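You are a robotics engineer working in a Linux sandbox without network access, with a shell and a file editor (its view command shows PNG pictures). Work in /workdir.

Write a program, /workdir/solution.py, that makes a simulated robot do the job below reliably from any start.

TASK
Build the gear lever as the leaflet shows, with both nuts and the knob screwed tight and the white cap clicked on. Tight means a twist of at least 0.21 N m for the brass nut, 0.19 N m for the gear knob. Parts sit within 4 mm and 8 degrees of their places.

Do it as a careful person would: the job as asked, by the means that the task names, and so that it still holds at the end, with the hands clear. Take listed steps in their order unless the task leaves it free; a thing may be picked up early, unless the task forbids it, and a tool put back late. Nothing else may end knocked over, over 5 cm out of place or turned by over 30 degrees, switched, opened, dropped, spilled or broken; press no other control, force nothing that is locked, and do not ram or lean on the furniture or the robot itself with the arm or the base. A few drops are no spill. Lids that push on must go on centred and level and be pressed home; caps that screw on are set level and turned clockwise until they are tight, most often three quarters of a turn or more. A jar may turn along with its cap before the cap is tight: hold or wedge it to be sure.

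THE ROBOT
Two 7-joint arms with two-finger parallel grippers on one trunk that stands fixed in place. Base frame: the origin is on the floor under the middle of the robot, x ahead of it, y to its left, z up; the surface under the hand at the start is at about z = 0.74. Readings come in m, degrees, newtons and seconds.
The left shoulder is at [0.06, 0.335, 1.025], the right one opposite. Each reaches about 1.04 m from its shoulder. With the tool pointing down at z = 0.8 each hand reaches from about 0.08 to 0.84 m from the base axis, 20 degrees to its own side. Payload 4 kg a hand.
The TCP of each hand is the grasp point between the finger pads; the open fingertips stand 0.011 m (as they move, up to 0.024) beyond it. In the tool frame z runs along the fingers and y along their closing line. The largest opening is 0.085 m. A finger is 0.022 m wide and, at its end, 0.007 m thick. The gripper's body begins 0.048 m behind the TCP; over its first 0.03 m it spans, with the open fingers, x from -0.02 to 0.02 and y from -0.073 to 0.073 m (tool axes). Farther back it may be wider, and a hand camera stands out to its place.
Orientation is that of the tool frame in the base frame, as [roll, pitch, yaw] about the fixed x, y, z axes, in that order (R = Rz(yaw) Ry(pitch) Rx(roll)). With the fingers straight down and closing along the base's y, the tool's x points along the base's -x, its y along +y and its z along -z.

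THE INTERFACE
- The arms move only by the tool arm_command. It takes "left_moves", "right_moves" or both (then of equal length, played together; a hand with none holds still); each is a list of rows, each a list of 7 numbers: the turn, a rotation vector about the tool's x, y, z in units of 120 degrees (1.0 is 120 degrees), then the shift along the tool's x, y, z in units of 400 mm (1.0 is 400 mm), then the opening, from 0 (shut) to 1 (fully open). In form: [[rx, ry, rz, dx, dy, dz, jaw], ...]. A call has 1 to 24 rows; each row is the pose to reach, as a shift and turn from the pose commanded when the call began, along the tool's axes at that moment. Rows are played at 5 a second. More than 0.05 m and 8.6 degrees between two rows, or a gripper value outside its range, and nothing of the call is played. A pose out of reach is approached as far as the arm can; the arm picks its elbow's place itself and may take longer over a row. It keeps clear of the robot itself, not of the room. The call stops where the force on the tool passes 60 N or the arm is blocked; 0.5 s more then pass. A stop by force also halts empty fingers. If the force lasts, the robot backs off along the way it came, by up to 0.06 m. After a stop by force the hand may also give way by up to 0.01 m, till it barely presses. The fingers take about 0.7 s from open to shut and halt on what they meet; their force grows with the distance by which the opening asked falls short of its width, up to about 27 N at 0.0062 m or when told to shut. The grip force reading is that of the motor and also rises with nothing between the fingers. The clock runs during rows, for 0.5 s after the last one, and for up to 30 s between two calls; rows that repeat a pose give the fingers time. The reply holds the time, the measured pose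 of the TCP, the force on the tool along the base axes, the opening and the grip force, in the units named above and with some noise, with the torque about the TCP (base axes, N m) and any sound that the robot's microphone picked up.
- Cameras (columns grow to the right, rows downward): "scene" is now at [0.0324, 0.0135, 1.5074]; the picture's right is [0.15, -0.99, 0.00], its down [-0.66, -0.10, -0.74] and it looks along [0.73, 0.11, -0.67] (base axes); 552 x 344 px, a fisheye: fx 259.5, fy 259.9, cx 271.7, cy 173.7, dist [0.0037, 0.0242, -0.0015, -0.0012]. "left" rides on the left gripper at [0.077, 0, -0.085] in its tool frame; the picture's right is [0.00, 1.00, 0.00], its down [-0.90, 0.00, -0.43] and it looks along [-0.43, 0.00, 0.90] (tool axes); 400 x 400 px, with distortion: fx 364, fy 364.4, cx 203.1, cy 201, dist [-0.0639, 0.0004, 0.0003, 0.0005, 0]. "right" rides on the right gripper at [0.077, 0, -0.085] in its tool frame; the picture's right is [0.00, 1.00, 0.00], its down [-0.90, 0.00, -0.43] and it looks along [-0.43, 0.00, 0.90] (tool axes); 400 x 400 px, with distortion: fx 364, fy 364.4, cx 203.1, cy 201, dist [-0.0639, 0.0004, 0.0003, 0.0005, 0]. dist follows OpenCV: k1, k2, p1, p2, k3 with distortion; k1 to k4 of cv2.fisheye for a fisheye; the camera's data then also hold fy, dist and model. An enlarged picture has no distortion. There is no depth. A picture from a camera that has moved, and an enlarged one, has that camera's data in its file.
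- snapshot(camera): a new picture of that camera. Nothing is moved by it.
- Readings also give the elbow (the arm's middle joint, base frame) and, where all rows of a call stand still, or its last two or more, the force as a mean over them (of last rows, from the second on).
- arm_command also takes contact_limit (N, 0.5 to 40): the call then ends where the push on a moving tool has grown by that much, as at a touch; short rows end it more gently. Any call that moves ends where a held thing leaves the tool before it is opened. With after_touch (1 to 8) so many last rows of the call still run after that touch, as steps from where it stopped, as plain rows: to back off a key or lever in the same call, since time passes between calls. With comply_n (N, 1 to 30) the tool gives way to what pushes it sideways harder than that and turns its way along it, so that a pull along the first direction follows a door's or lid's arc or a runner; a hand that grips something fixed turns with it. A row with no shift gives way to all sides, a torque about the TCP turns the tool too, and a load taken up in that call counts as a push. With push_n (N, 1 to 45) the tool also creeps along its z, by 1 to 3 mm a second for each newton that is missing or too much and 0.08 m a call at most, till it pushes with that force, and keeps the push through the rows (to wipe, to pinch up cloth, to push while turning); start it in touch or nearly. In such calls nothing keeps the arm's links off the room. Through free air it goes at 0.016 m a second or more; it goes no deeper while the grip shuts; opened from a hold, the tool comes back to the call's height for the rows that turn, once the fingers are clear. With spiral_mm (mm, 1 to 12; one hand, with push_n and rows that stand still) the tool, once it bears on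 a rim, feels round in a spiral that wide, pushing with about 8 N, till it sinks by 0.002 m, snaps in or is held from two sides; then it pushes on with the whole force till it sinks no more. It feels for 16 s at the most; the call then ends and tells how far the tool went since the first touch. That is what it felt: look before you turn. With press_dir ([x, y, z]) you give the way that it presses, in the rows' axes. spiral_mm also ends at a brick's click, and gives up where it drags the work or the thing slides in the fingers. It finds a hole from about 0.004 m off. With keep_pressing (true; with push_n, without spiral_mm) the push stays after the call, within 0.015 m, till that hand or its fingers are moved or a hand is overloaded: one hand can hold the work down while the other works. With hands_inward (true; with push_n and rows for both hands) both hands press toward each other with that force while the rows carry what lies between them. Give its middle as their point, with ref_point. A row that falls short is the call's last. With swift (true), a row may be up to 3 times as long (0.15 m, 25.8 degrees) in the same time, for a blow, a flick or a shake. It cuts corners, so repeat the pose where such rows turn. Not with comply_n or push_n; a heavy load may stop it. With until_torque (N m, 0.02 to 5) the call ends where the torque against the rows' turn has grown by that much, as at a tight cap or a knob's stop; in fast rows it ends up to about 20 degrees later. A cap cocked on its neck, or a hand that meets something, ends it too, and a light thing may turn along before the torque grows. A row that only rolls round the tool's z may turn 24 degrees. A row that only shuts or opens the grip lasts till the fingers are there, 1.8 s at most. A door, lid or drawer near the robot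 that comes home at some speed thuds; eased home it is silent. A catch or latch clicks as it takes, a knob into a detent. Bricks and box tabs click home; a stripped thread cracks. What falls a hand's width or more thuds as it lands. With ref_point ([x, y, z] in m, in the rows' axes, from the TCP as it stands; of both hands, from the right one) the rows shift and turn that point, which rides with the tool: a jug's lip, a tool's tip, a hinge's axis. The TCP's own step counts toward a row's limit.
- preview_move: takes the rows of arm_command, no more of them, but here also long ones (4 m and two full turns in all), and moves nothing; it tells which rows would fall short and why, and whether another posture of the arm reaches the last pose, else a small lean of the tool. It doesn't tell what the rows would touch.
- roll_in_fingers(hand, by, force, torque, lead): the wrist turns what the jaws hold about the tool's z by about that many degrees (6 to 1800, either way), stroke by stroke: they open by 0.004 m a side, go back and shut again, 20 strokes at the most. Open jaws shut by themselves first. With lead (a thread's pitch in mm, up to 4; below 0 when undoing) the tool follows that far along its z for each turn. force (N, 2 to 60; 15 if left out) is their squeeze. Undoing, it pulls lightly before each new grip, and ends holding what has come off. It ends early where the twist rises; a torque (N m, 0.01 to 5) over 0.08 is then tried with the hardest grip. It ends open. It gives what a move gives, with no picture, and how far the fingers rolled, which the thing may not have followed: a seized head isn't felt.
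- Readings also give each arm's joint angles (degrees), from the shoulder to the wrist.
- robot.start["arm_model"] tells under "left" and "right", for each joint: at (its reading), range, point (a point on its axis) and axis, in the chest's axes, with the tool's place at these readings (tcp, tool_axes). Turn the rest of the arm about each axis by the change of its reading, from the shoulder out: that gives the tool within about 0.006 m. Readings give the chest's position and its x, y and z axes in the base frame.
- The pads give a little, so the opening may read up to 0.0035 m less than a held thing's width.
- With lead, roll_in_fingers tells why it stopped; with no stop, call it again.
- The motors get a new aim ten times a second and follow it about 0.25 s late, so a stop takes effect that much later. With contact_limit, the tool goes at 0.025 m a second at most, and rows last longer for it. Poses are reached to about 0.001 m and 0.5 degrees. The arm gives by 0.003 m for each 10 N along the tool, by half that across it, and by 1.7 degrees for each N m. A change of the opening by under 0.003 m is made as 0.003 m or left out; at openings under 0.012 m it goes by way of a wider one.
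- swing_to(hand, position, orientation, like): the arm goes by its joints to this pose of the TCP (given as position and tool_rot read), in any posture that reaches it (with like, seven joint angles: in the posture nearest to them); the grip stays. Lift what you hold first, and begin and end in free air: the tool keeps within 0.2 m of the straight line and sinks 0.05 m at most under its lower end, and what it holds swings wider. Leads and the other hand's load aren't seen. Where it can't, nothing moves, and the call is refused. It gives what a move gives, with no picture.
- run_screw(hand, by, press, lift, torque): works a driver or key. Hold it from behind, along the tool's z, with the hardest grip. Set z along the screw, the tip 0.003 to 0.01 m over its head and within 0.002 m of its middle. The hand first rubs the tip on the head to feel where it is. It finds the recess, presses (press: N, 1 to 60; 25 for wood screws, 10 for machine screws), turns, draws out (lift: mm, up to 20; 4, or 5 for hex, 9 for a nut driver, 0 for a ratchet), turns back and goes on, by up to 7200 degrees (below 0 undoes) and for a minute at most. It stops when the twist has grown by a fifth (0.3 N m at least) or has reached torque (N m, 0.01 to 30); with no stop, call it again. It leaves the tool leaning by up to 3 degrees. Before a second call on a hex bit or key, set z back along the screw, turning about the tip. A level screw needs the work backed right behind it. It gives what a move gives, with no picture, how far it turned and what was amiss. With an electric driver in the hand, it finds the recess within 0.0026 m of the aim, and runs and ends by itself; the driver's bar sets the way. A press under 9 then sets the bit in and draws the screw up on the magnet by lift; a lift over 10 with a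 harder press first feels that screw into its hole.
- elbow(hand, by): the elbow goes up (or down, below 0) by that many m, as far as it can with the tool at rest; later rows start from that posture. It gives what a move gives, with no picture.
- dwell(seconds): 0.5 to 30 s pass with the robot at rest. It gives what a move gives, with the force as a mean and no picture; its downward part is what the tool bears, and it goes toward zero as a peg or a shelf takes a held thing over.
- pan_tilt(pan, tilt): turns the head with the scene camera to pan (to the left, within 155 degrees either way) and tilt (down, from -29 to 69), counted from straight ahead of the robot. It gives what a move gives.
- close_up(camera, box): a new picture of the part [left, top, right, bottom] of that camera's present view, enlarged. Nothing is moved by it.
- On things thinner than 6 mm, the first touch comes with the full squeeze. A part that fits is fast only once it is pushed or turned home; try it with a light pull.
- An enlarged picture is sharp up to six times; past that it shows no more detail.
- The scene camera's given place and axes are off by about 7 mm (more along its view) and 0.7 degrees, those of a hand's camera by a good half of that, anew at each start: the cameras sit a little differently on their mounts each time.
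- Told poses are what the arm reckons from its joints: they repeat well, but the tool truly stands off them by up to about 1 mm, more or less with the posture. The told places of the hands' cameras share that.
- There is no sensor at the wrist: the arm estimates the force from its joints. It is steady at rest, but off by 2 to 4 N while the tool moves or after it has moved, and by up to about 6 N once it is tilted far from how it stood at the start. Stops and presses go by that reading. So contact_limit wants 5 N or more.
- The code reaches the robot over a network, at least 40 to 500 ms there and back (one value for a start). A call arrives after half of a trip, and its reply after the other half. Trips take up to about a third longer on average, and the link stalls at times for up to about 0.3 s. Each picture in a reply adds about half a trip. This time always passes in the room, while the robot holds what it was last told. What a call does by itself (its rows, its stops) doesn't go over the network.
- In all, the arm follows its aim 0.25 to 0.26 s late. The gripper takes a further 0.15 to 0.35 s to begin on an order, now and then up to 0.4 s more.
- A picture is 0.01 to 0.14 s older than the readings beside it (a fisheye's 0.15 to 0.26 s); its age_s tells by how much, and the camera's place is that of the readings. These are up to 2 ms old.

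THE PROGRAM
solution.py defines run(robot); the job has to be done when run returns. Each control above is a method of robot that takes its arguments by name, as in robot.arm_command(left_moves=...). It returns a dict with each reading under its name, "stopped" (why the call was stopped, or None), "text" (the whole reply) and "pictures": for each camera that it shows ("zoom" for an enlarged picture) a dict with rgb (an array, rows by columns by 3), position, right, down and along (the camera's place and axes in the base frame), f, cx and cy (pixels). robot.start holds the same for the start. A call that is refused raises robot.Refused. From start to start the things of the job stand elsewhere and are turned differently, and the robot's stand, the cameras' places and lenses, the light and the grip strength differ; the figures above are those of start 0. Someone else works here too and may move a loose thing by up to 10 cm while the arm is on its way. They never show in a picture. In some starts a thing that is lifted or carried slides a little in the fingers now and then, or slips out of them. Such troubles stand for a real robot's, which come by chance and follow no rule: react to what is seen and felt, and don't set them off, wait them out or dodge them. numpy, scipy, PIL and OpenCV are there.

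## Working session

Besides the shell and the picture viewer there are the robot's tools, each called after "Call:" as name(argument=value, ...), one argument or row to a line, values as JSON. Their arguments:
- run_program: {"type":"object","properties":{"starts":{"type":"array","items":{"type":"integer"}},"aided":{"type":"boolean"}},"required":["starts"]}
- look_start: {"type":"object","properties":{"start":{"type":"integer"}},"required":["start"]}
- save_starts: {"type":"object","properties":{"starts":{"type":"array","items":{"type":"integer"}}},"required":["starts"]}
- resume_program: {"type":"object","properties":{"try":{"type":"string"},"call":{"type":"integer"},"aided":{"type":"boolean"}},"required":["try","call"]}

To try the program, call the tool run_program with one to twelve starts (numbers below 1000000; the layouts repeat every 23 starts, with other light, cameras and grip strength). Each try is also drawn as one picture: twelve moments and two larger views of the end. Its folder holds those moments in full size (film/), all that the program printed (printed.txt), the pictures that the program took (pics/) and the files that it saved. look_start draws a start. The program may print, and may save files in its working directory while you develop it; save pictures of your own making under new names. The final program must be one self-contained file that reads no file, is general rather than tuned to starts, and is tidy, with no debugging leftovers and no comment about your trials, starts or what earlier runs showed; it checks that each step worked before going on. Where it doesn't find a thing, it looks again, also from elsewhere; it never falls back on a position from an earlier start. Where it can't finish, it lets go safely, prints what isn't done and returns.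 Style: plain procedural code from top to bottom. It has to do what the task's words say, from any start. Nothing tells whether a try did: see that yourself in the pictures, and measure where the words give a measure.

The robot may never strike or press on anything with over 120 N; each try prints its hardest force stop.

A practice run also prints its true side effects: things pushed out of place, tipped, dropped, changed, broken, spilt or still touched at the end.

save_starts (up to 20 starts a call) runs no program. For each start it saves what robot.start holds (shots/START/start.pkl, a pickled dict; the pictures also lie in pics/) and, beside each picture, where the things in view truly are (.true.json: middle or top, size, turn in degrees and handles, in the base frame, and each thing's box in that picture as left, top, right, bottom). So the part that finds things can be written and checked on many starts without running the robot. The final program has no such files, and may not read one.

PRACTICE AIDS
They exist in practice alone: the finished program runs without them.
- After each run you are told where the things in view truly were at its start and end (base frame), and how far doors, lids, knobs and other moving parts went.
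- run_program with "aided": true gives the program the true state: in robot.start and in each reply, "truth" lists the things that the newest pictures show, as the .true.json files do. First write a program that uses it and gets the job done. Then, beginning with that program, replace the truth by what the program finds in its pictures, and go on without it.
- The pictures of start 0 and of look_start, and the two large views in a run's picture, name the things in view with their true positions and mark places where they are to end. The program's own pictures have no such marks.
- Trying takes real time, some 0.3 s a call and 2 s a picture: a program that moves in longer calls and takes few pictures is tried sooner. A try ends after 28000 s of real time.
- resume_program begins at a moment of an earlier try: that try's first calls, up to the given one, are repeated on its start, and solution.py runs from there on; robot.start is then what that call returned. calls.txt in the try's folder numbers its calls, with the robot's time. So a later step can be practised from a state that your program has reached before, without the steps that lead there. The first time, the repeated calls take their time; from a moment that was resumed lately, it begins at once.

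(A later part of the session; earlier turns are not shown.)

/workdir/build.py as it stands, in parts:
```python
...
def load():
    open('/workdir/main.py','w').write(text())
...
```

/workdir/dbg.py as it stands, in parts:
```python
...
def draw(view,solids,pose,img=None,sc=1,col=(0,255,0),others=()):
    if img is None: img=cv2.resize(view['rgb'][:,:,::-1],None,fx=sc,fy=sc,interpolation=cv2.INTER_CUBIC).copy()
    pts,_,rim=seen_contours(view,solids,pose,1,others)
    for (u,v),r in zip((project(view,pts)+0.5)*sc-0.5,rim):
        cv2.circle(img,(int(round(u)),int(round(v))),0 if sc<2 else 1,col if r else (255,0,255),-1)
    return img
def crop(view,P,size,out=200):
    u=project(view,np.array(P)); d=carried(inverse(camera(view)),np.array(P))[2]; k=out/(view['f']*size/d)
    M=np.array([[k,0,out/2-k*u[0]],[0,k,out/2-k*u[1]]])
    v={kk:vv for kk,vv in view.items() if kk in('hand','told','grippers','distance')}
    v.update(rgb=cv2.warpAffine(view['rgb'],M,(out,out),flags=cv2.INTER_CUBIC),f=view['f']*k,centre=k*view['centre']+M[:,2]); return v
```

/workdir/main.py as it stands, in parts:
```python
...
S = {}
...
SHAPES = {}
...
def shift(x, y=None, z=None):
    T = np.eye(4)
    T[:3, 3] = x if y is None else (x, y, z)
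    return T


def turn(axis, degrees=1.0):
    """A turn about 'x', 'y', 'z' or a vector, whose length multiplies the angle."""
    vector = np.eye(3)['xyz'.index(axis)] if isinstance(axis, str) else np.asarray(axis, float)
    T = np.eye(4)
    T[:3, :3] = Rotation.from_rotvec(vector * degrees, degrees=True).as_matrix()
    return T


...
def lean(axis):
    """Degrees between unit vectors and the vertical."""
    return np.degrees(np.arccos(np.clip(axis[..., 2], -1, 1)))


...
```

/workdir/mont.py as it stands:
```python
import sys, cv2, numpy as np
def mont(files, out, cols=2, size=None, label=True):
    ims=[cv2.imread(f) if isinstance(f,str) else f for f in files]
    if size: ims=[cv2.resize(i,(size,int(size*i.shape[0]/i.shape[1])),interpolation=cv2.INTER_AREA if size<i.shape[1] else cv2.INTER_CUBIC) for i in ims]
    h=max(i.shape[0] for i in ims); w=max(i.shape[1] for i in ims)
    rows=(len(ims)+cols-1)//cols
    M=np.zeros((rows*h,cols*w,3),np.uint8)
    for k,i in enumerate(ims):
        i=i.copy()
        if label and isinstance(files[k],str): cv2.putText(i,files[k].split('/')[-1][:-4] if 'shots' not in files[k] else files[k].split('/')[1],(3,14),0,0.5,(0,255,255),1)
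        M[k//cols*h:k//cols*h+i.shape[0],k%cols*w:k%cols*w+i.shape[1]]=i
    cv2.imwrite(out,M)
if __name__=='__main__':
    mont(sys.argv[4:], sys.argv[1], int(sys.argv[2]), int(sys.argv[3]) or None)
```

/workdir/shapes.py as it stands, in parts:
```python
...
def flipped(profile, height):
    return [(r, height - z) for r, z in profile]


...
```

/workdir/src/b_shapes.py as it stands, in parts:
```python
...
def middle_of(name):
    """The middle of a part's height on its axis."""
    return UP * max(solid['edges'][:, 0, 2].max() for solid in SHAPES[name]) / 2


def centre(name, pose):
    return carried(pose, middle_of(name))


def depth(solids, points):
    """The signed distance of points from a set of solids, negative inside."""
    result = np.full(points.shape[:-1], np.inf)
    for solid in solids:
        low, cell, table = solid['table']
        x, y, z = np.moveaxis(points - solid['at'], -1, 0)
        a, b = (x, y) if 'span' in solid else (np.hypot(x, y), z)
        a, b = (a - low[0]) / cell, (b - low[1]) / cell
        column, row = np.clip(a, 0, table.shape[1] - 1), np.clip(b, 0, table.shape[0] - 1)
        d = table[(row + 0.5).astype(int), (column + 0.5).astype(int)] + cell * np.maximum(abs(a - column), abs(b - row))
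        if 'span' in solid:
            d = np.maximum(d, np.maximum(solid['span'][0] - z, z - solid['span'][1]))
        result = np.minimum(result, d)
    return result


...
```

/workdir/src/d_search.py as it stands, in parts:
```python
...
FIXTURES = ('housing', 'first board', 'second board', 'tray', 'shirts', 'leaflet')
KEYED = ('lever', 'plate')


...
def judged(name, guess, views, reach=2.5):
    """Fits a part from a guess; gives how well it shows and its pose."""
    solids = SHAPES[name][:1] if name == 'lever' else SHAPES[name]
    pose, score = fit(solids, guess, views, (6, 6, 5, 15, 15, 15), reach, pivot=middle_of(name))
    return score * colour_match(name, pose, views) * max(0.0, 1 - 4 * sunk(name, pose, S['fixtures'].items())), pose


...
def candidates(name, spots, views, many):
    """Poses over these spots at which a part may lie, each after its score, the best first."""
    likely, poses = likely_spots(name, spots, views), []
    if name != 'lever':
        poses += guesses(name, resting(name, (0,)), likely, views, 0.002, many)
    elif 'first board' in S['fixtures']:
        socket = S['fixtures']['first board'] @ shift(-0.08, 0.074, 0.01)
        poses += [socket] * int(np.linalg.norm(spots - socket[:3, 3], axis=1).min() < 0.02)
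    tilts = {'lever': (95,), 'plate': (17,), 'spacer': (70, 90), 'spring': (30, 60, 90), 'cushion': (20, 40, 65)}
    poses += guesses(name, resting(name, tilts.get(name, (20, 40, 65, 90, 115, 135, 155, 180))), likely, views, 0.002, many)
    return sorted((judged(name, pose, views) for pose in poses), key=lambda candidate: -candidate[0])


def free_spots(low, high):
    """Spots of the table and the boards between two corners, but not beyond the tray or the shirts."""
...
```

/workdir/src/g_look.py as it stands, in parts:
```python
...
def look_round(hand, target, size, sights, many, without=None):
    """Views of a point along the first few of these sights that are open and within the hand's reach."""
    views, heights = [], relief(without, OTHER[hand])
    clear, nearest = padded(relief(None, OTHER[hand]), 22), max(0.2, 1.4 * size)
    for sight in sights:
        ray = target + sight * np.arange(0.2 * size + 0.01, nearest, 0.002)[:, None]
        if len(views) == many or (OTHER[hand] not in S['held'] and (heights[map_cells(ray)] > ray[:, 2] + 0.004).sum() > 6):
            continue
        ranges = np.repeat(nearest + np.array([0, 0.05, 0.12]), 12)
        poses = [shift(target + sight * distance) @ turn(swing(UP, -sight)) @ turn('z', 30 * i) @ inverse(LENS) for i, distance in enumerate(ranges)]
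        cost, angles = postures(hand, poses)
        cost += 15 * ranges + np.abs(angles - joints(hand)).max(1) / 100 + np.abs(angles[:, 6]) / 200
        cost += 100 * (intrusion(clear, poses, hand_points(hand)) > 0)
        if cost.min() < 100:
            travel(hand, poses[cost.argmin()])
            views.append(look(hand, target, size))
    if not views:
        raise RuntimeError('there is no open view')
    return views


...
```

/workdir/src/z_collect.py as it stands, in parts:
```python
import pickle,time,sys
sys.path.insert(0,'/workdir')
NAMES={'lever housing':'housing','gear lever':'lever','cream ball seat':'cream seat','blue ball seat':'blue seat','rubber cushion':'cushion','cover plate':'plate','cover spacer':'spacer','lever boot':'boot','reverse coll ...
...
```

View /tmp/s.png

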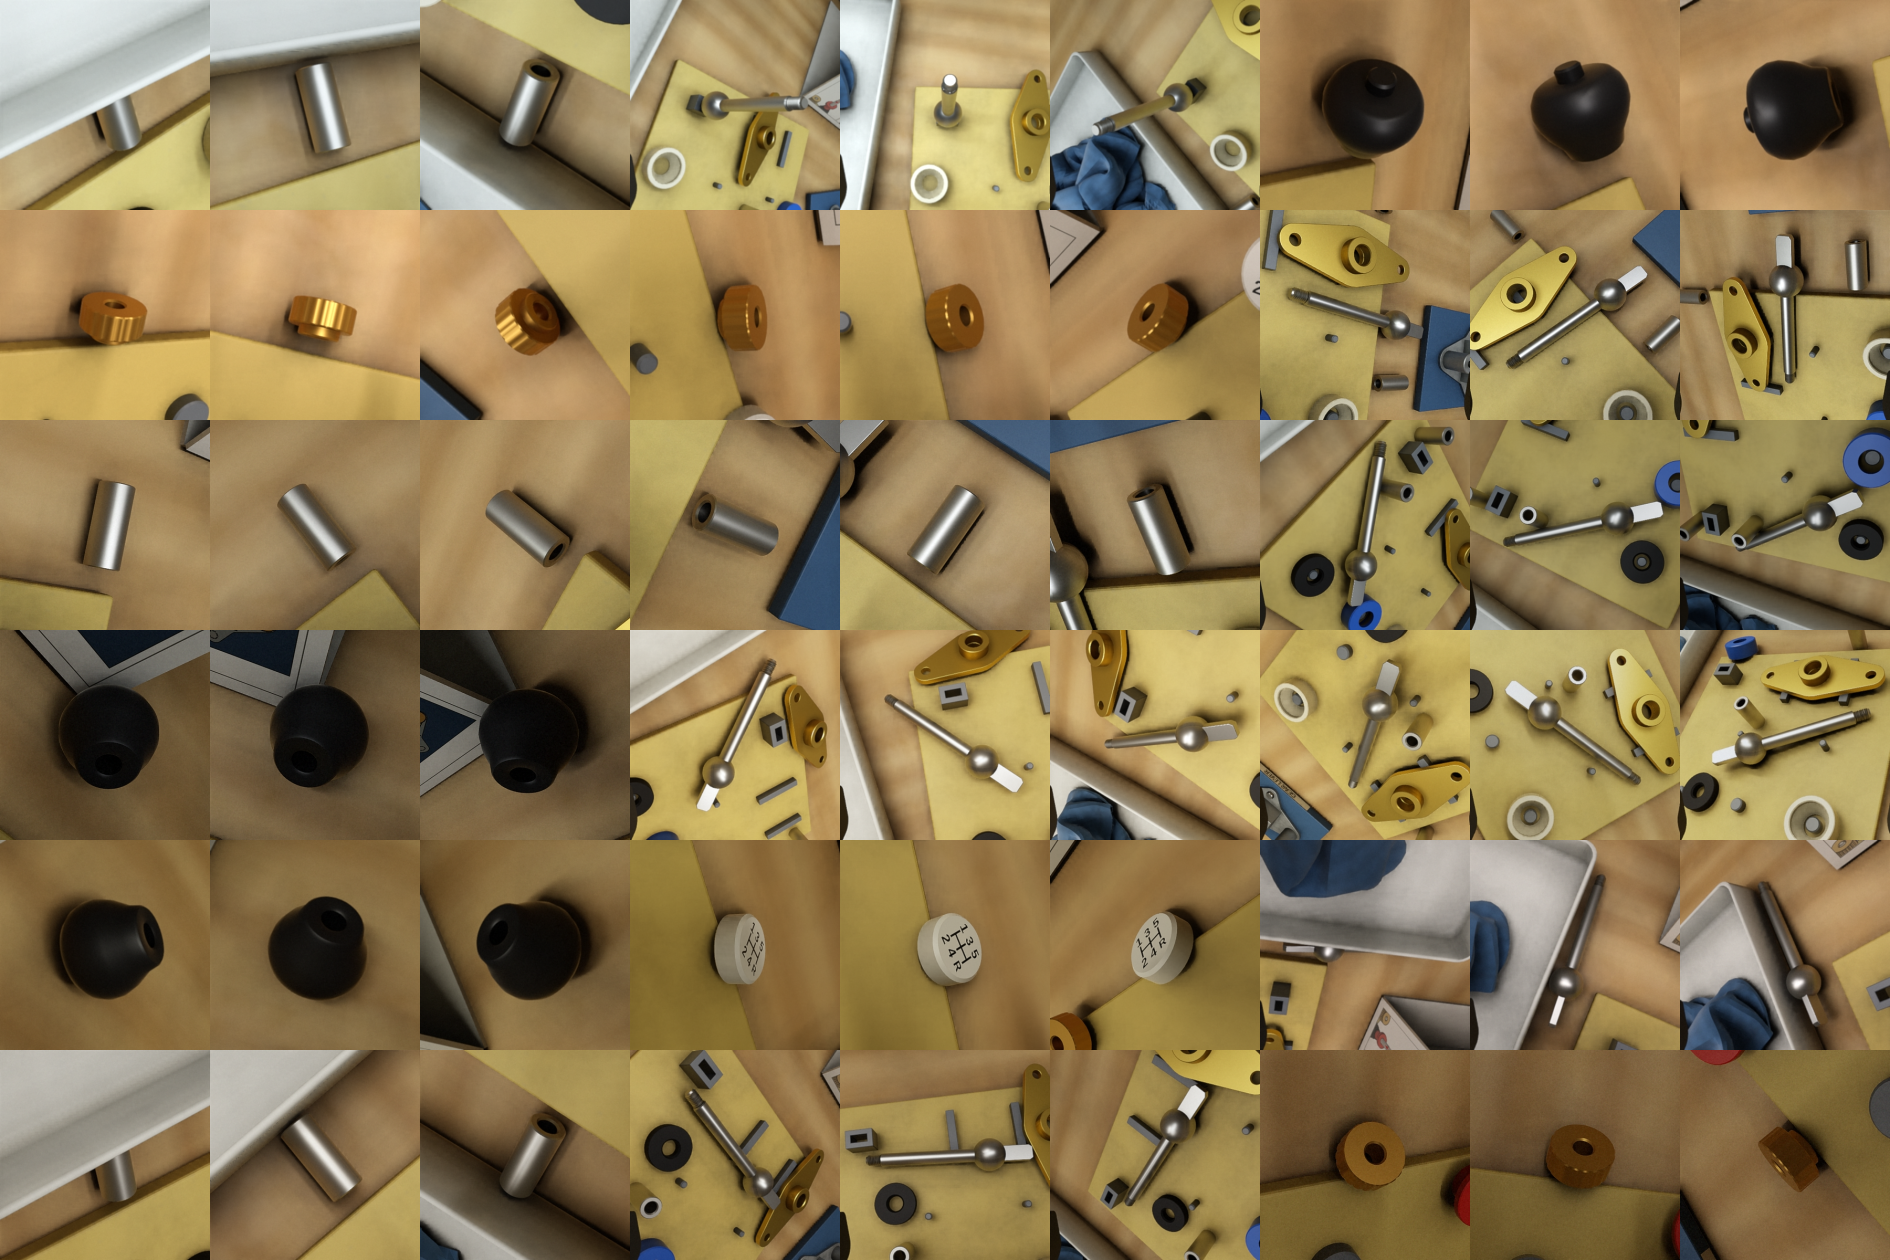

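```bash
cd /workdir; python3 - <<'E'
s=open('src/g_look.py').read()
s=s.replace("np.arange(0.2 * size + 0.01, nearest, 0.002)","np.arange(0.008, nearest, 0.002)").replace("ray[:, 2] + 0.004).sum() > 6)","ray[:, 2]).sum() > 3)")
s+='''

def refind(part, views):
    """The best score and pose of a loose part that lies near its last known place, in any attitude."""
    name, (x, y, _) = part[0], centre(*part)
    reach = 0.036 if name == 'lever' else 0.018
    offers = candidates(name, free_spots((x - reach, y - reach), (x + reach, y + reach)), views, 6) + [judged(*part, views)]
    score, pose = max((judged(name, pose, views, 1.0) for _, pose in sorted(offers, key=lambda offer: -offer[0])[:3]), key=lambda offer: offer[0])
    if name in TWO_WAY and pose[2, 2] < 0:
        pose = flipped(name, pose)
    return score, pose
'''
open('src/g_look.py','w').write(s)
s=open('src/b_shapes.py').read()
s=s.replace('''def depth(solids, points):''','''def flipped(name, pose):
    return pose @ shift(2 * middle_of(name)) @ turn('x', 180)


def depth(solids, points):''')
open('src/b_shapes.py','w').write(s)
s=open('src/d_search.py').read()
s=s.replace("KEYED = ('lever', 'plate')\n","# Parts whose spin about their axis matters, and parts that go in either way up.\nKEYED = ('lever', 'plate')\nTWO_WAY = ('cushion', 'spacer', 'spring')\n")
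s=s.replace("np.linalg.norm(spots - socket[:3, 3], axis=1).min() < 0.02)","(np.linalg.norm(spots - socket[:3, 3], axis=1) < 0.02).any())")
open('src/d_search.py','w').write(s)
E
cat > /tmp/t7.py <<'E'
import sys; sys.path.insert(0,'/workdir')
from dbg import *
cv2.setNumThreads(1)
want=sys.argv[2].split(',') if sys.argv[2]!='all' else None
k=int(sys.argv[1]); rng=np.random.default_rng(k); res=[]
for f in sorted(glob.glob('/workdir/runs/01[68]_start*/data.pkl'))[k::2]:
    D=pickle.load(open(f,'rb')); S.update(mount=D['mount'],gains=D['gains'],fixtures=D['fixtures']); s=int(f.split('start')[1].split('/')[0])
    if s in(1,7): del S['fixtures']['shirts']
    for (n,p),V in D['close']:
        if want and n not in want: continue
        t=min(D['T'],key=lambda t:np.linalg.norm(centre(n,p)-t['centre'])); t0=time.time()
        sc,pose=refind((n,shift(*rng.normal(0,0.003,2),0)@shift(np.array(t['centre'])-middle_of(n))),V)
        res.append((s,n,sc,pose,t,time.time()-t0,f,[{k:v[k] for k in ('hand','rgb','f','centre','told','grippers','distance')} for v in V]))
        for v in V: [v.pop(q) for q in list(v) if q not in ('hand','rgb','f','centre','told','grippers','distance')]
pickle.dump(res,open(f'/tmp/res{k}.pkl','wb'))
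E
cat > /tmp/t8.py <<'E'
import sys; sys.path.insert(0,'/workdir')
from dbg import *
R=pickle.load(open('/tmp/res0.pkl','rb'))+pickle.load(open('/tmp/res1.pkl','rb')); ims=[]
for n in dict.fromkeys(r[1] for r in R):
    out=[]; E=[]
    for s,_,sc,pose,t,dt,f,V in [r for r in R if r[1]==n]:
        e=(centre(n,pose)-t['centre'])*1000; d=lean(pose[:3,2])-t['tilt']; E.append(e)
        bad=np.linalg.norm(e)>3 or abs(d)>4
        out.append('%d:%.2f'%(s,sc)+('(e%.0f t%.0f/%d)'%(np.linalg.norm(e),d+t['tilt'],t['tilt']) if bad else ''))
        if bad or len(sys.argv)>1:
            S['mount']=pickle.load(open(f,'rb'))['mount']
            for v in V[-2:]:
                cr=crop(v,np.array(t['centre']),0.18 if n in KEYED else 0.06,190); im=draw(cr,SHAPES[n],pose); cv2.putText(im,'%d %s'%(s,n),(2,12),0,0.4,(0,0,255),1); ims.append(im)
    print(n,'bias',np.median(E,0).round(1),'%.1fs'%dt,' '.join(out))
if ims: mont(ims[:60],'/tmp/s.png',10)
E
cat > /tmp/go7.sh <<'E'
cd /workdir; export OMP_NUM_THREADS=1 OPENBLAS_NUM_THREADS=1; python3 /tmp/t7.py 0 $1 & sleep 2; python3 /tmp/t7.py 1 $1; wait; python3 /tmp/t8.py $2
E
time bash /tmp/go7.sh all
```

```text
spacer bias [-0.3 -0.4  0.7] 0.7s 3:0.29(e11 t87/90) 3:0.62 0:0.59 0:0.59 10:0.69 10:0.63 7:0.57 7:0.69 9:0.68 9:0.38 1:0.61 1:0.61 8:0.23 8:0.56
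cream seat bias [ 0.7 -0.2  0. ] 1.1s 3:0.46(e3 t1/0) 0:0.57 10:0.57 7:0.53 9:0.57 1:0.60 8:0.47
lever bias [-0.  -0.  -0.7] 0.6s 3:0.57 0:0.59 10:0.60 7:0.30(e6 t95/95) 9:0.59 1:0.32(e6 t96/97) 8:0.41(e4 t93/92)
cushion bias [ 0.4 -0.2  1.2] 0.9s 3:0.63 0:0.56 10:0.65 7:0.66 9:0.67 1:0.68(e3 t2/0) 5:0.65 8:0.62
plate bias [1.2 0.3 0.4] 1.6s 3:0.58 0:0.61 10:0.64 7:0.56 9:0.60 1:0.66 8:0.62
blue seat bias [ 0.3 -0.1  0. ] 1.0s 3:0.68 0:0.62 10:0.70 7:0.67 9:0.59 1:0.55(e3 t1/0) 5:0.68 8:0.63
knob bias [-0.6  0.4  0.3] 0.9s 3:0.63 0:0.66 10:0.71 9:0.72 5:0.77 8:0.73
nut bias [-0.4  0.1  1.2] 0.9s 3:0.44 3:0.46 0:0.65 0:0.66 10:0.61 10:0.60 9:0.63 9:0.66 1:0.52 1:0.70(e3 t1/0) 5:0.65 5:0.55 8:0.64 8:0.63
boot bias [-0.6 -0.1  0.3] 1.5s 3:0.46 0:0.47 10:0.49 9:0.55 1:0.43 5:0.53 8:0.45
cap bias [-0.6  0.3  1. ] 0.8s 3:0.61 0:0.70 10:0.67 9:0.70 5:0.70 8:0.68
collar bias [ 0.1 -0.2  0.7] 0.9s 3:0.66 0:0.73 10:0.72 9:0.68 1:0.71 5:0.66 8:0.73
spring bias [-0.1  0.4 -0. ] 0.7s 0:0.57 10:0.55 9:0.57 1:0.48(e2 t5/0) 5:0.55 8:0.58
real	0m52.482s
user	1m39.065s
sys	0m1.022s
```

View /tmp/s.png

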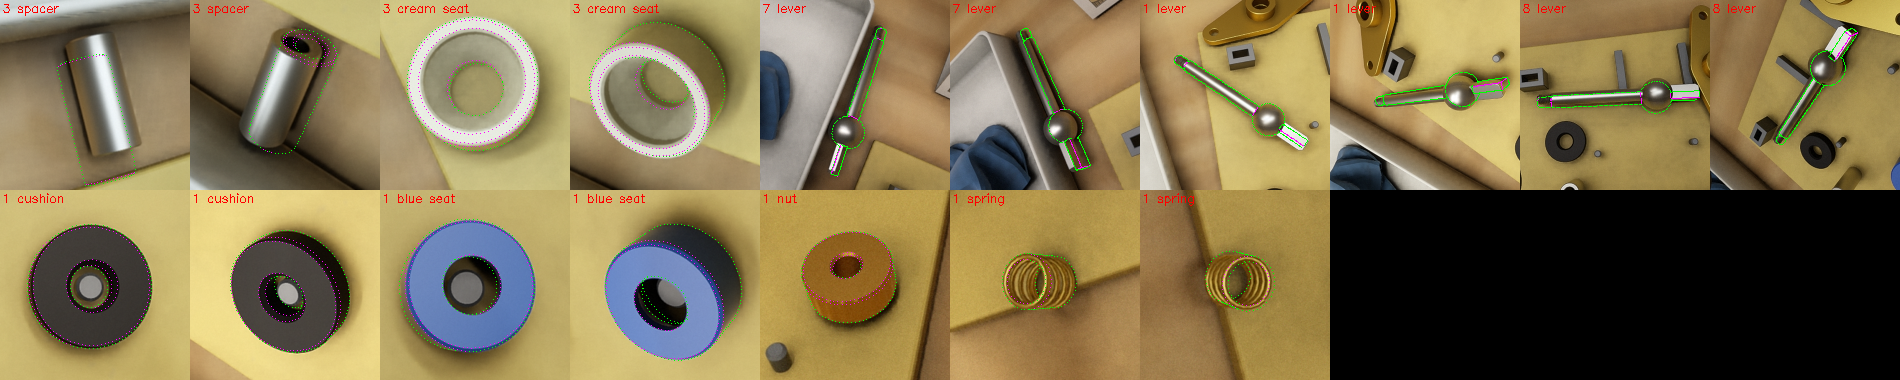

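```bash
cd /workdir; ls; ls src; wc -l src/*; cat build.py; cat src/a_base.py src/b_shapes.py
```

```text
__pycache__
build.py
dbg.py
dev.py
ds.py
dv.py
geo.py
main.py
mont.py
mot.py
pics
rect.py
runs
shapefit.py
shapes.py
shots
solution.py
src
start0
state.pkl
state2.pkl
survey.pkl
survey0.pkl
survey1.pkl
survey10.pkl
survey11.pkl
survey2.pkl
survey3.pkl
survey4.pkl
survey5.pkl
survey6.pkl
survey7.pkl
survey8.pkl
survey9.pkl
tr.py
viz.py
a_base.py
b_shapes.py
c_vision.py
d_search.py
e_room.py
f_arm.py
g_look.py
h_run.py
z_collect.py
   82 src/a_base.py
  200 src/b_shapes.py
  126 src/c_vision.py
  287 src/d_search.py
  105 src/e_room.py
  164 src/f_arm.py
  120 src/g_look.py
    7 src/h_run.py
   31 src/z_collect.py
 1122 total
import glob,sys
def text(): return ''.join(open(f).read() for f in sorted(glob.glob('/workdir/src/[a-y]_*.py')))
def load():
    open('/workdir/main.py','w').write(text())
if __name__=='__main__':
    load()
    tail=open('/workdir/src/'+sys.argv[1]).read() if len(sys.argv)>1 else ''
    open('/workdir/solution.py','w').write(text()+tail)
"""Builds the gear lever of the leaflet with two arms and their hand cameras.

Every thing has a shape model. It is found by matching that shape's contours with picture edges,
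gripped where a box model of the gripper has room, measured again in the hand, set in its place by
touch, and then checked by sight. Poses are 4 x 4 matrices in m; shapes are written in mm.
A step that goes wrong raises RuntimeError and is begun anew from a fresh look.
"""
import cv2
import numpy as np
from scipy.spatial.transform import Rotation

UP = np.array([0.0, 0.0, 1.0])
TABLE = 0.74
SIDE = {'left': 1.0, 'right': -1.0}
OTHER = {'left': 'right', 'right': 'left'}
FULL_OPENING = 0.085
# A hand's camera in its tool frame.
LENS = np.array([[0, -0.9026, -0.4305, 0.077], [1, 0, 0, 0], [0, -0.4305, 0.9026, -0.085], [0, 0, 0, 1]])

# What is known so far: the last readings, the cameras' calibration, where things are, what is held.
S = {}
# The solids of every thing. Those of the housing grow by each part that is built in.
SHAPES = {}


# ---------------------------------------------------------------- poses

def unit(v):
    return v / np.maximum(np.linalg.norm(v, axis=-1, keepdims=True), 1e-12)


def shift(x, y=None, z=None):
    T = np.eye(4)
    T[:3, 3] = x if y is None else (x, y, z)
    return T


def turn(axis, degrees=1.0):
    """A turn about 'x', 'y', 'z' or a vector, whose length multiplies the angle."""
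    vector = np.eye(3)['xyz'.index(axis)] if isinstance(axis, str) else np.asarray(axis, float)
    T = np.eye(4)
    T[:3, :3] = Rotation.from_rotvec(vector * degrees, degrees=True).as_matrix()
    return T


def turn_vector(T):
    return Rotation.from_matrix(T[:3, :3]).as_rotvec(degrees=True)


def placed(T, position):
    """The same attitude at another position."""
    return shift(position - T[:3, 3]) @ T


def inverse(T):
    return np.linalg.inv(T)


def carried(T, points):
    return points @ T[:3, :3].T + T[:3, 3]


def swing(a, b):
    """The shortest turn from one unit vector to another, as a vector in degrees."""
    axis = np.cross(a, b)
    if np.linalg.norm(axis) < 1e-9:
        axis = 1e-9 * np.cross(a, [0.6, 0.48, 0.64])
    return unit(axis) * np.degrees(np.arctan2(np.linalg.norm(axis), a @ b))


def lean(axis):
    """Degrees between unit vectors and the vertical."""
    return np.degrees(np.arccos(np.clip(axis[..., 2], -1, 1)))


def heading(T):
    return np.degrees(np.arctan2(T[1, 0], T[0, 0]))


def tool_down(yaw, tilt=0.0):
    """Fingers down with the camera toward the azimuth yaw; a positive tilt lifts the camera."""
    return turn('z', yaw) @ turn('y', -tilt) @ turn('x', 180)


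# ---------------------------------------------------------------- shapes

def distance_table(polygon):
    """A lookup table of the signed distance to a polygon, negative inside."""
    low, high = polygon.min(0) - 0.003, polygon.max(0) + 0.003
    cell = max(0.0002, (high - low).max() / 400)
    mask = np.zeros(np.ceil((high - low) / cell).astype(int)[::-1] + 1, np.uint8)
    cv2.fillPoly(mask, [np.round((polygon - low) / cell * 16).astype(np.int32)], 1, shift=4)
    table = cv2.distanceTransform(1 - mask, cv2.DIST_L2, 5) - cv2.distanceTransform(mask, cv2.DIST_L2, 5) + mask
    return low, cell, table * np.float32(cell)


def counterclockwise(points):
    x, y = points.T
    return points if x @ np.roll(y, -1) > y @ np.roll(x, -1) else points[::-1]


def along_edge(a, b, spacing):
    n = max(1, round(np.linalg.norm(b - a) / spacing))
    return a + (b - a) * ((np.arange(n) + 0.5) / n)[:, None]


def grid(low, high, pitch, z=TABLE):
    x, y = np.meshgrid(np.arange(low[0], high[0], pitch), np.arange(low[1], high[1], pitch))
    return np.c_[x.ravel(), y.ravel(), np.full(x.size, z)]


def spokes(radius, spacing):
    angle = np.linspace(0, 2 * np.pi, max(10, int(2 * np.pi * radius / spacing)), endpoint=False)
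    return np.c_[np.cos(angle), np.sin(angle), 0 * angle]


def lathe(profile, x=0, y=0):
    """A solid of revolution from its closed outline of (radius, height).

    A solid lists its edge points, each with its direction and the normals of its two faces,
    points on its skin, and a distance table."""
    outline = counterclockwise(np.array(profile, float) / 1000)
    run = unit(np.roll(outline, -1, 0) - outline)
    normal = np.c_[run[:, 1], -run[:, 0]]
    edges, flanks, skin = [], [], []
    for i, (r, z) in enumerate(outline):
        following = outline[(i + 1) % len(outline)]
        if r > 0:
            out = spokes(r, 0.0012)
            faces = [out * normal[k, 0] + UP * normal[k, 1] for k in (i - 1, i)]
            edges.append(np.stack([out * r + UP * z, np.cross(UP, out)] + faces, 1))
        if normal[i, 0] > 1e-3:
            flanks += [[*point, *normal[i]] for point in along_edge(outline[i], following, 0.0012)]
        if normal[i, 0] > -1e-3:
            skin += [spokes(a, 0.004) * a + UP * b for a, b in along_edge(outline[i], following, 0.004)]
    return {'at': np.array([x, y, 0]) / 1000, 'edges': np.concatenate(edges), 'flanks': np.array(flanks),
            'skin': np.concatenate(skin), 'table': distance_table(np.where(outline[:, :1] > 0, outline, outline - [0.003, 0]))}


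def prism(corners, foot, top, spacing=1.2):
    """An upright solid from its ground plan and two heights."""
    outline = counterclockwise(np.array(corners, float) / 1000)
    low, high = (np.c_[outline, np.full(len(outline), z / 1000)] for z in (foot, top))
    normal = np.cross(unit(np.roll(low, -1, 0) - low), UP)
    edges = []
    for i in range(len(low)):
        for a, b, face in ((high[i - 1], high[i], UP), (low[i - 1], low[i], -UP), (low[i], high[i], normal[i])):
            edges += [[point, unit(b - a), face, normal[i - 1]] for point in along_edge(a, b, spacing / 1000)]
    solid = {'at': np.zeros(3), 'span': (foot / 1000, top / 1000), 'edges': np.array(edges), 'table': distance_table(outline)}
    face = grid(outline.min(0), outline.max(0), 0.004, top / 1000)
    return solid | {'skin': np.r_[solid['edges'][::2, 0], face[depth([solid], face) <= 0]]}


def box(length, width, foot, top, x=0, y=0, spacing=1.2):
    return prism([(x + a * length / 2, y + b * width / 2) for a, b in ((-1, -1), (1, -1), (1, 1), (-1, 1))], foot, top, spacing)


def peg(radius, foot, top, x, y):
    return lathe([(0, foot), (radius, foot), (radius, top), (0, top)], x, y)


def arc(x, y, radius, first, last):
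    return [(x + radius * np.cos(a), y + radius * np.sin(a)) for a in np.radians(np.linspace(first, last, 9))]


def doubled(half):
    """A whole outline from its half, by a half turn."""
    return np.r_[half, -np.array(half)]


def make_shapes():
    """The solids of every thing, with its foot at the origin as it stands when built in."""
    seat = [(9, 0), (19, 0), (20, 1), (20, 16), (19, 17), (16.3, 17), (15.2, 15.8), (14.2, 11.7), (12.2, 8), (9, 4.8)]
    ball = [(15 * np.sin(a), 39.5 - 15 * np.cos(a)) for a in np.radians(np.linspace(20, 157, 13))]
    shaft = lathe([(0, 25.4)] + ball + [(5.8, 138), (5, 138.5), (5, 151.2), (4.2, 152), (0, 152)])
    stud = [(0, 16), (10.9, 16), (10.9, 44.2), (10.1, 45), (3.95, 45), (3.95, 103.2), (3.15, 104), (0, 104)]
    flange = doubled(arc(54, 0, 15, -66, 66) + [(22.3, 29.6)] + arc(0, 42, 10, 38, 142) + [(-22.3, 29.6)])
    board = box(240, 230, 0, 10, spacing=3)
    return {
        'housing': [box(180, 120, 0, 12, spacing=3), prism(flange, 12, 16, 2), box(51.8, 51.8, 16, 38),
                    lathe([(20.3, 38), (24.35, 38), (24.35, 41), (21.5, 41), (20.3, 40)]), box(14.6, 6.6, 37.9, 38.01),
                    lathe(stud, -54), lathe(stud, 54), peg(4.6, 16, 19.8, 0, -42), peg(4.6, 16, 19.8, 0, 42)],
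        'first board': [board, box(25, 17, 10, 30, -80, 74), box(7, 51, 10, 18, 6.5, 68), box(7, 51, 10, 18, 70.5, 68)]
                       + [peg(r, 10, 22, x, y) for r, x, y in ((3, -25, -3.5), (3, 65, -3.5), (4.5, -75, -70), (5.5, 0, -70), (5.5, 75, -70))],
        'second board': [board] + [peg(r, 10, 22, x, y) for r, x, y in ((4, -40, 77), (11.5, -75, 4), (4.5, 5, -1),
                                                                        (5.3, 75, -75), (3, -80, -75), (3, -10, -75))],
        'tray': [box(310, 390, 0, 40, spacing=4), lathe([(0, 40), (115, 40), (40, 150), (0, 150)])],
        'shirts': [box(286, 350, 0, 30, spacing=6)],
        'leaflet': [box(420, 300, -3, 0, y=150, spacing=4), box(420, 300, -100, -3, y=150, spacing=9)],
        'cream seat': [lathe(seat)],
        'lever': [shaft, box(14, 6, 0, 26, spacing=0.7)],
        'blue seat': [lathe([(r, 17 - z) for r, z in seat])],
        'cushion': [lathe([(8, 0), (18, 0), (19, 1), (19, 8), (18, 9), (8, 9), (6.5, 7.5), (6.5, 1.5)])],
        'spacer': [lathe([(5.3, 0), (7.4, 0), (8, 0.6), (8, 36.4), (7.4, 37), (5.3, 37), (4.5, 36.2), (4.5, 0.8)])],
        'plate': [prism(doubled(arc(54, 0, 12, -75, 75) + arc(0, 0, 26, 75, 105)), 0, 6),
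                  lathe([(9, 6), (15, 6), (15, 17), (9, 17)]), peg(4.7, 5.9, 6.01, -54, 0), peg(4.7, 5.9, 6.01, 54, 0)],
        'nut': [lathe([(5, 0), (9, 0), (9, 4), (13.3, 4), (14, 4.7), (14, 14.3), (13.3, 15), (5, 15), (4.3, 14.3), (4.3, 0.7)])],
        'boot': [lathe([(15.5, 0), (23, 0), (24, 1), (24, 9), (18.5, 12.4), (21.3, 16), (14.8, 20), (17.2, 23.5), (10.5, 27),
                        (11, 28), (11, 31), (10, 32), (6.8, 32), (6.8, 20), (15.5, 11)])],
        'collar': [lathe([(6.5, 0), (10, 0), (10, 12), (16.4, 12), (17, 12.6), (17, 15.4), (16.4, 16), (6.5, 16)])],
        'spring': [lathe([(6.7, 0), (8.5, 0), (8.5, 18), (6.7, 18)])],
        'knob': [lathe([(5.3, 0), (12, 0), (13, 1), (14.5, 6), (19.3, 14), (21.5, 20), (21.5, 26), (20, 30), (17.3, 33.5),
                        (15.5, 34), (6, 34), (6, 39), (5, 40), (0, 40), (0, 15), (5.3, 15)])],
        'cap': [lathe([(7.3, 0), (15, 0), (15, 9.7), (13.7, 11), (0, 11), (0, 6.5), (6.2, 6.5), (6.2, 1.1)])]}


def skin_of(solids):
    return np.concatenate([solid['skin'] + solid['at'] for solid in solids])


def middle_of(name):
    """The middle of a part's height on its axis."""
    return UP * max(solid['edges'][:, 0, 2].max() for solid in SHAPES[name]) / 2


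def centre(name, pose):
    return carried(pose, middle_of(name))


def flipped(name, pose):
    return pose @ shift(2 * middle_of(name)) @ turn('x', 180)


def depth(solids, points):
    """The signed distance of points from a set of solids, negative inside."""
    result = np.full(points.shape[:-1], np.inf)
    for solid in solids:
        low, cell, table = solid['table']
        x, y, z = np.moveaxis(points - solid['at'], -1, 0)
        a, b = (x, y) if 'span' in solid else (np.hypot(x, y), z)
        a, b = (a - low[0]) / cell, (b - low[1]) / cell
        column, row = np.clip(a, 0, table.shape[1] - 1), np.clip(b, 0, table.shape[0] - 1)
        d = table[(row + 0.5).astype(int), (column + 0.5).astype(int)] + cell * np.maximum(abs(a - column), abs(b - row))
        if 'span' in solid:
            d = np.maximum(d, np.maximum(solid['span'][0] - z, z - solid['span'][1]))
        result = np.minimum(result, d)
    return result


def contours(solids, eye, thin=1, others=()):
    """The edges that eye sees: points, their directions, and which of them lie on an outline."""
    found = []
    for solid in solids:
        e = eye - solid['at']
        point, run, face, next_face = np.moveaxis(solid['edges'][::thin], 1, 0)
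        first, second = ((e - point) * face).sum(1) > 0, ((e - point) * next_face).sum(1) > 0
        keep = (first != second) | (first & second & ((face * next_face).sum(1) < 0.78))
        found.append((point[keep] + solid['at'], run[keep], (first != second)[keep]))
        if 'flanks' in solid:
            r, z, nr, nz = solid['flanks'][::thin].T
            cosine = (nr * r - nz * (e[2] - z)) / (nr * max(np.hypot(e[0], e[1]), 1e-9))
            r, z, nr, nz, cosine = (v[np.abs(cosine) < 1, None] for v in (r, z, nr, nz, cosine))
            for way in (-1, 1):
                angle = np.arctan2(e[1], e[0]) + way * np.arccos(cosine)
                out = np.c_[np.cos(angle), np.sin(angle), 0 * angle]
                found.append((solid['at'] + out * r + UP * z, UP * nr - out * nz, np.ones(len(r), bool)))
    points, runs, rims = (np.concatenate(column) for column in zip(*found))
    sight = unit(eye - points)
    steps = np.cumsum(np.minimum(0.0006 * 1.2 ** np.arange(32), 0.006))[::thin, None]
    clear = depth([*solids, *others], points[:, None] + sight[:, None] * steps).min(1) > -0.0002
    clear &= np.abs((sight * runs).sum(1)) < 0.95
    return points[clear], runs[clear], rims[clear]


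def fingertip(opening):
    """How far the fingertips stand beyond the TCP."""
    return np.sqrt(0.05715 ** 2 - (opening / 2 - 0.0052) ** 2) - 0.0324


def gripper_boxes(opening):
    """Middles and half sizes of boxes round the gripper's +y half in the tool frame, the finger's three first."""
    y, tip = opening * 500, fingertip(opening) * 1000
    spans = np.array([[(-11, 11), (y, y + 7.5), (tip - 37.5, tip)],
                      [(-7.5, 7.5), (y, y + 13.5), (tip - 45, tip - 6)],
                      [(-13.5, 13.5), (y, y + 31), (tip - 55, tip - 39)],
                      [(-19.5, 19.5), (max(y / 2, 7), 63 + y / 3.5), (-95, tip - 52)],
                      [(-20, 20), (-40, 40), (-100, -48)],
                      [(-62, 38), (-38, 38), (-130, -80)],
                      [(30, 97), (-16, 16), (-120, -84)],
                      [(-45, 82), (-45, 45), (-175, -130)],
                      [(-48, 48), (-48, 48), (-340, -175)]]) / 1000
    return spans.mean(2), (spans[..., 1] - spans[..., 0]) / 2
```

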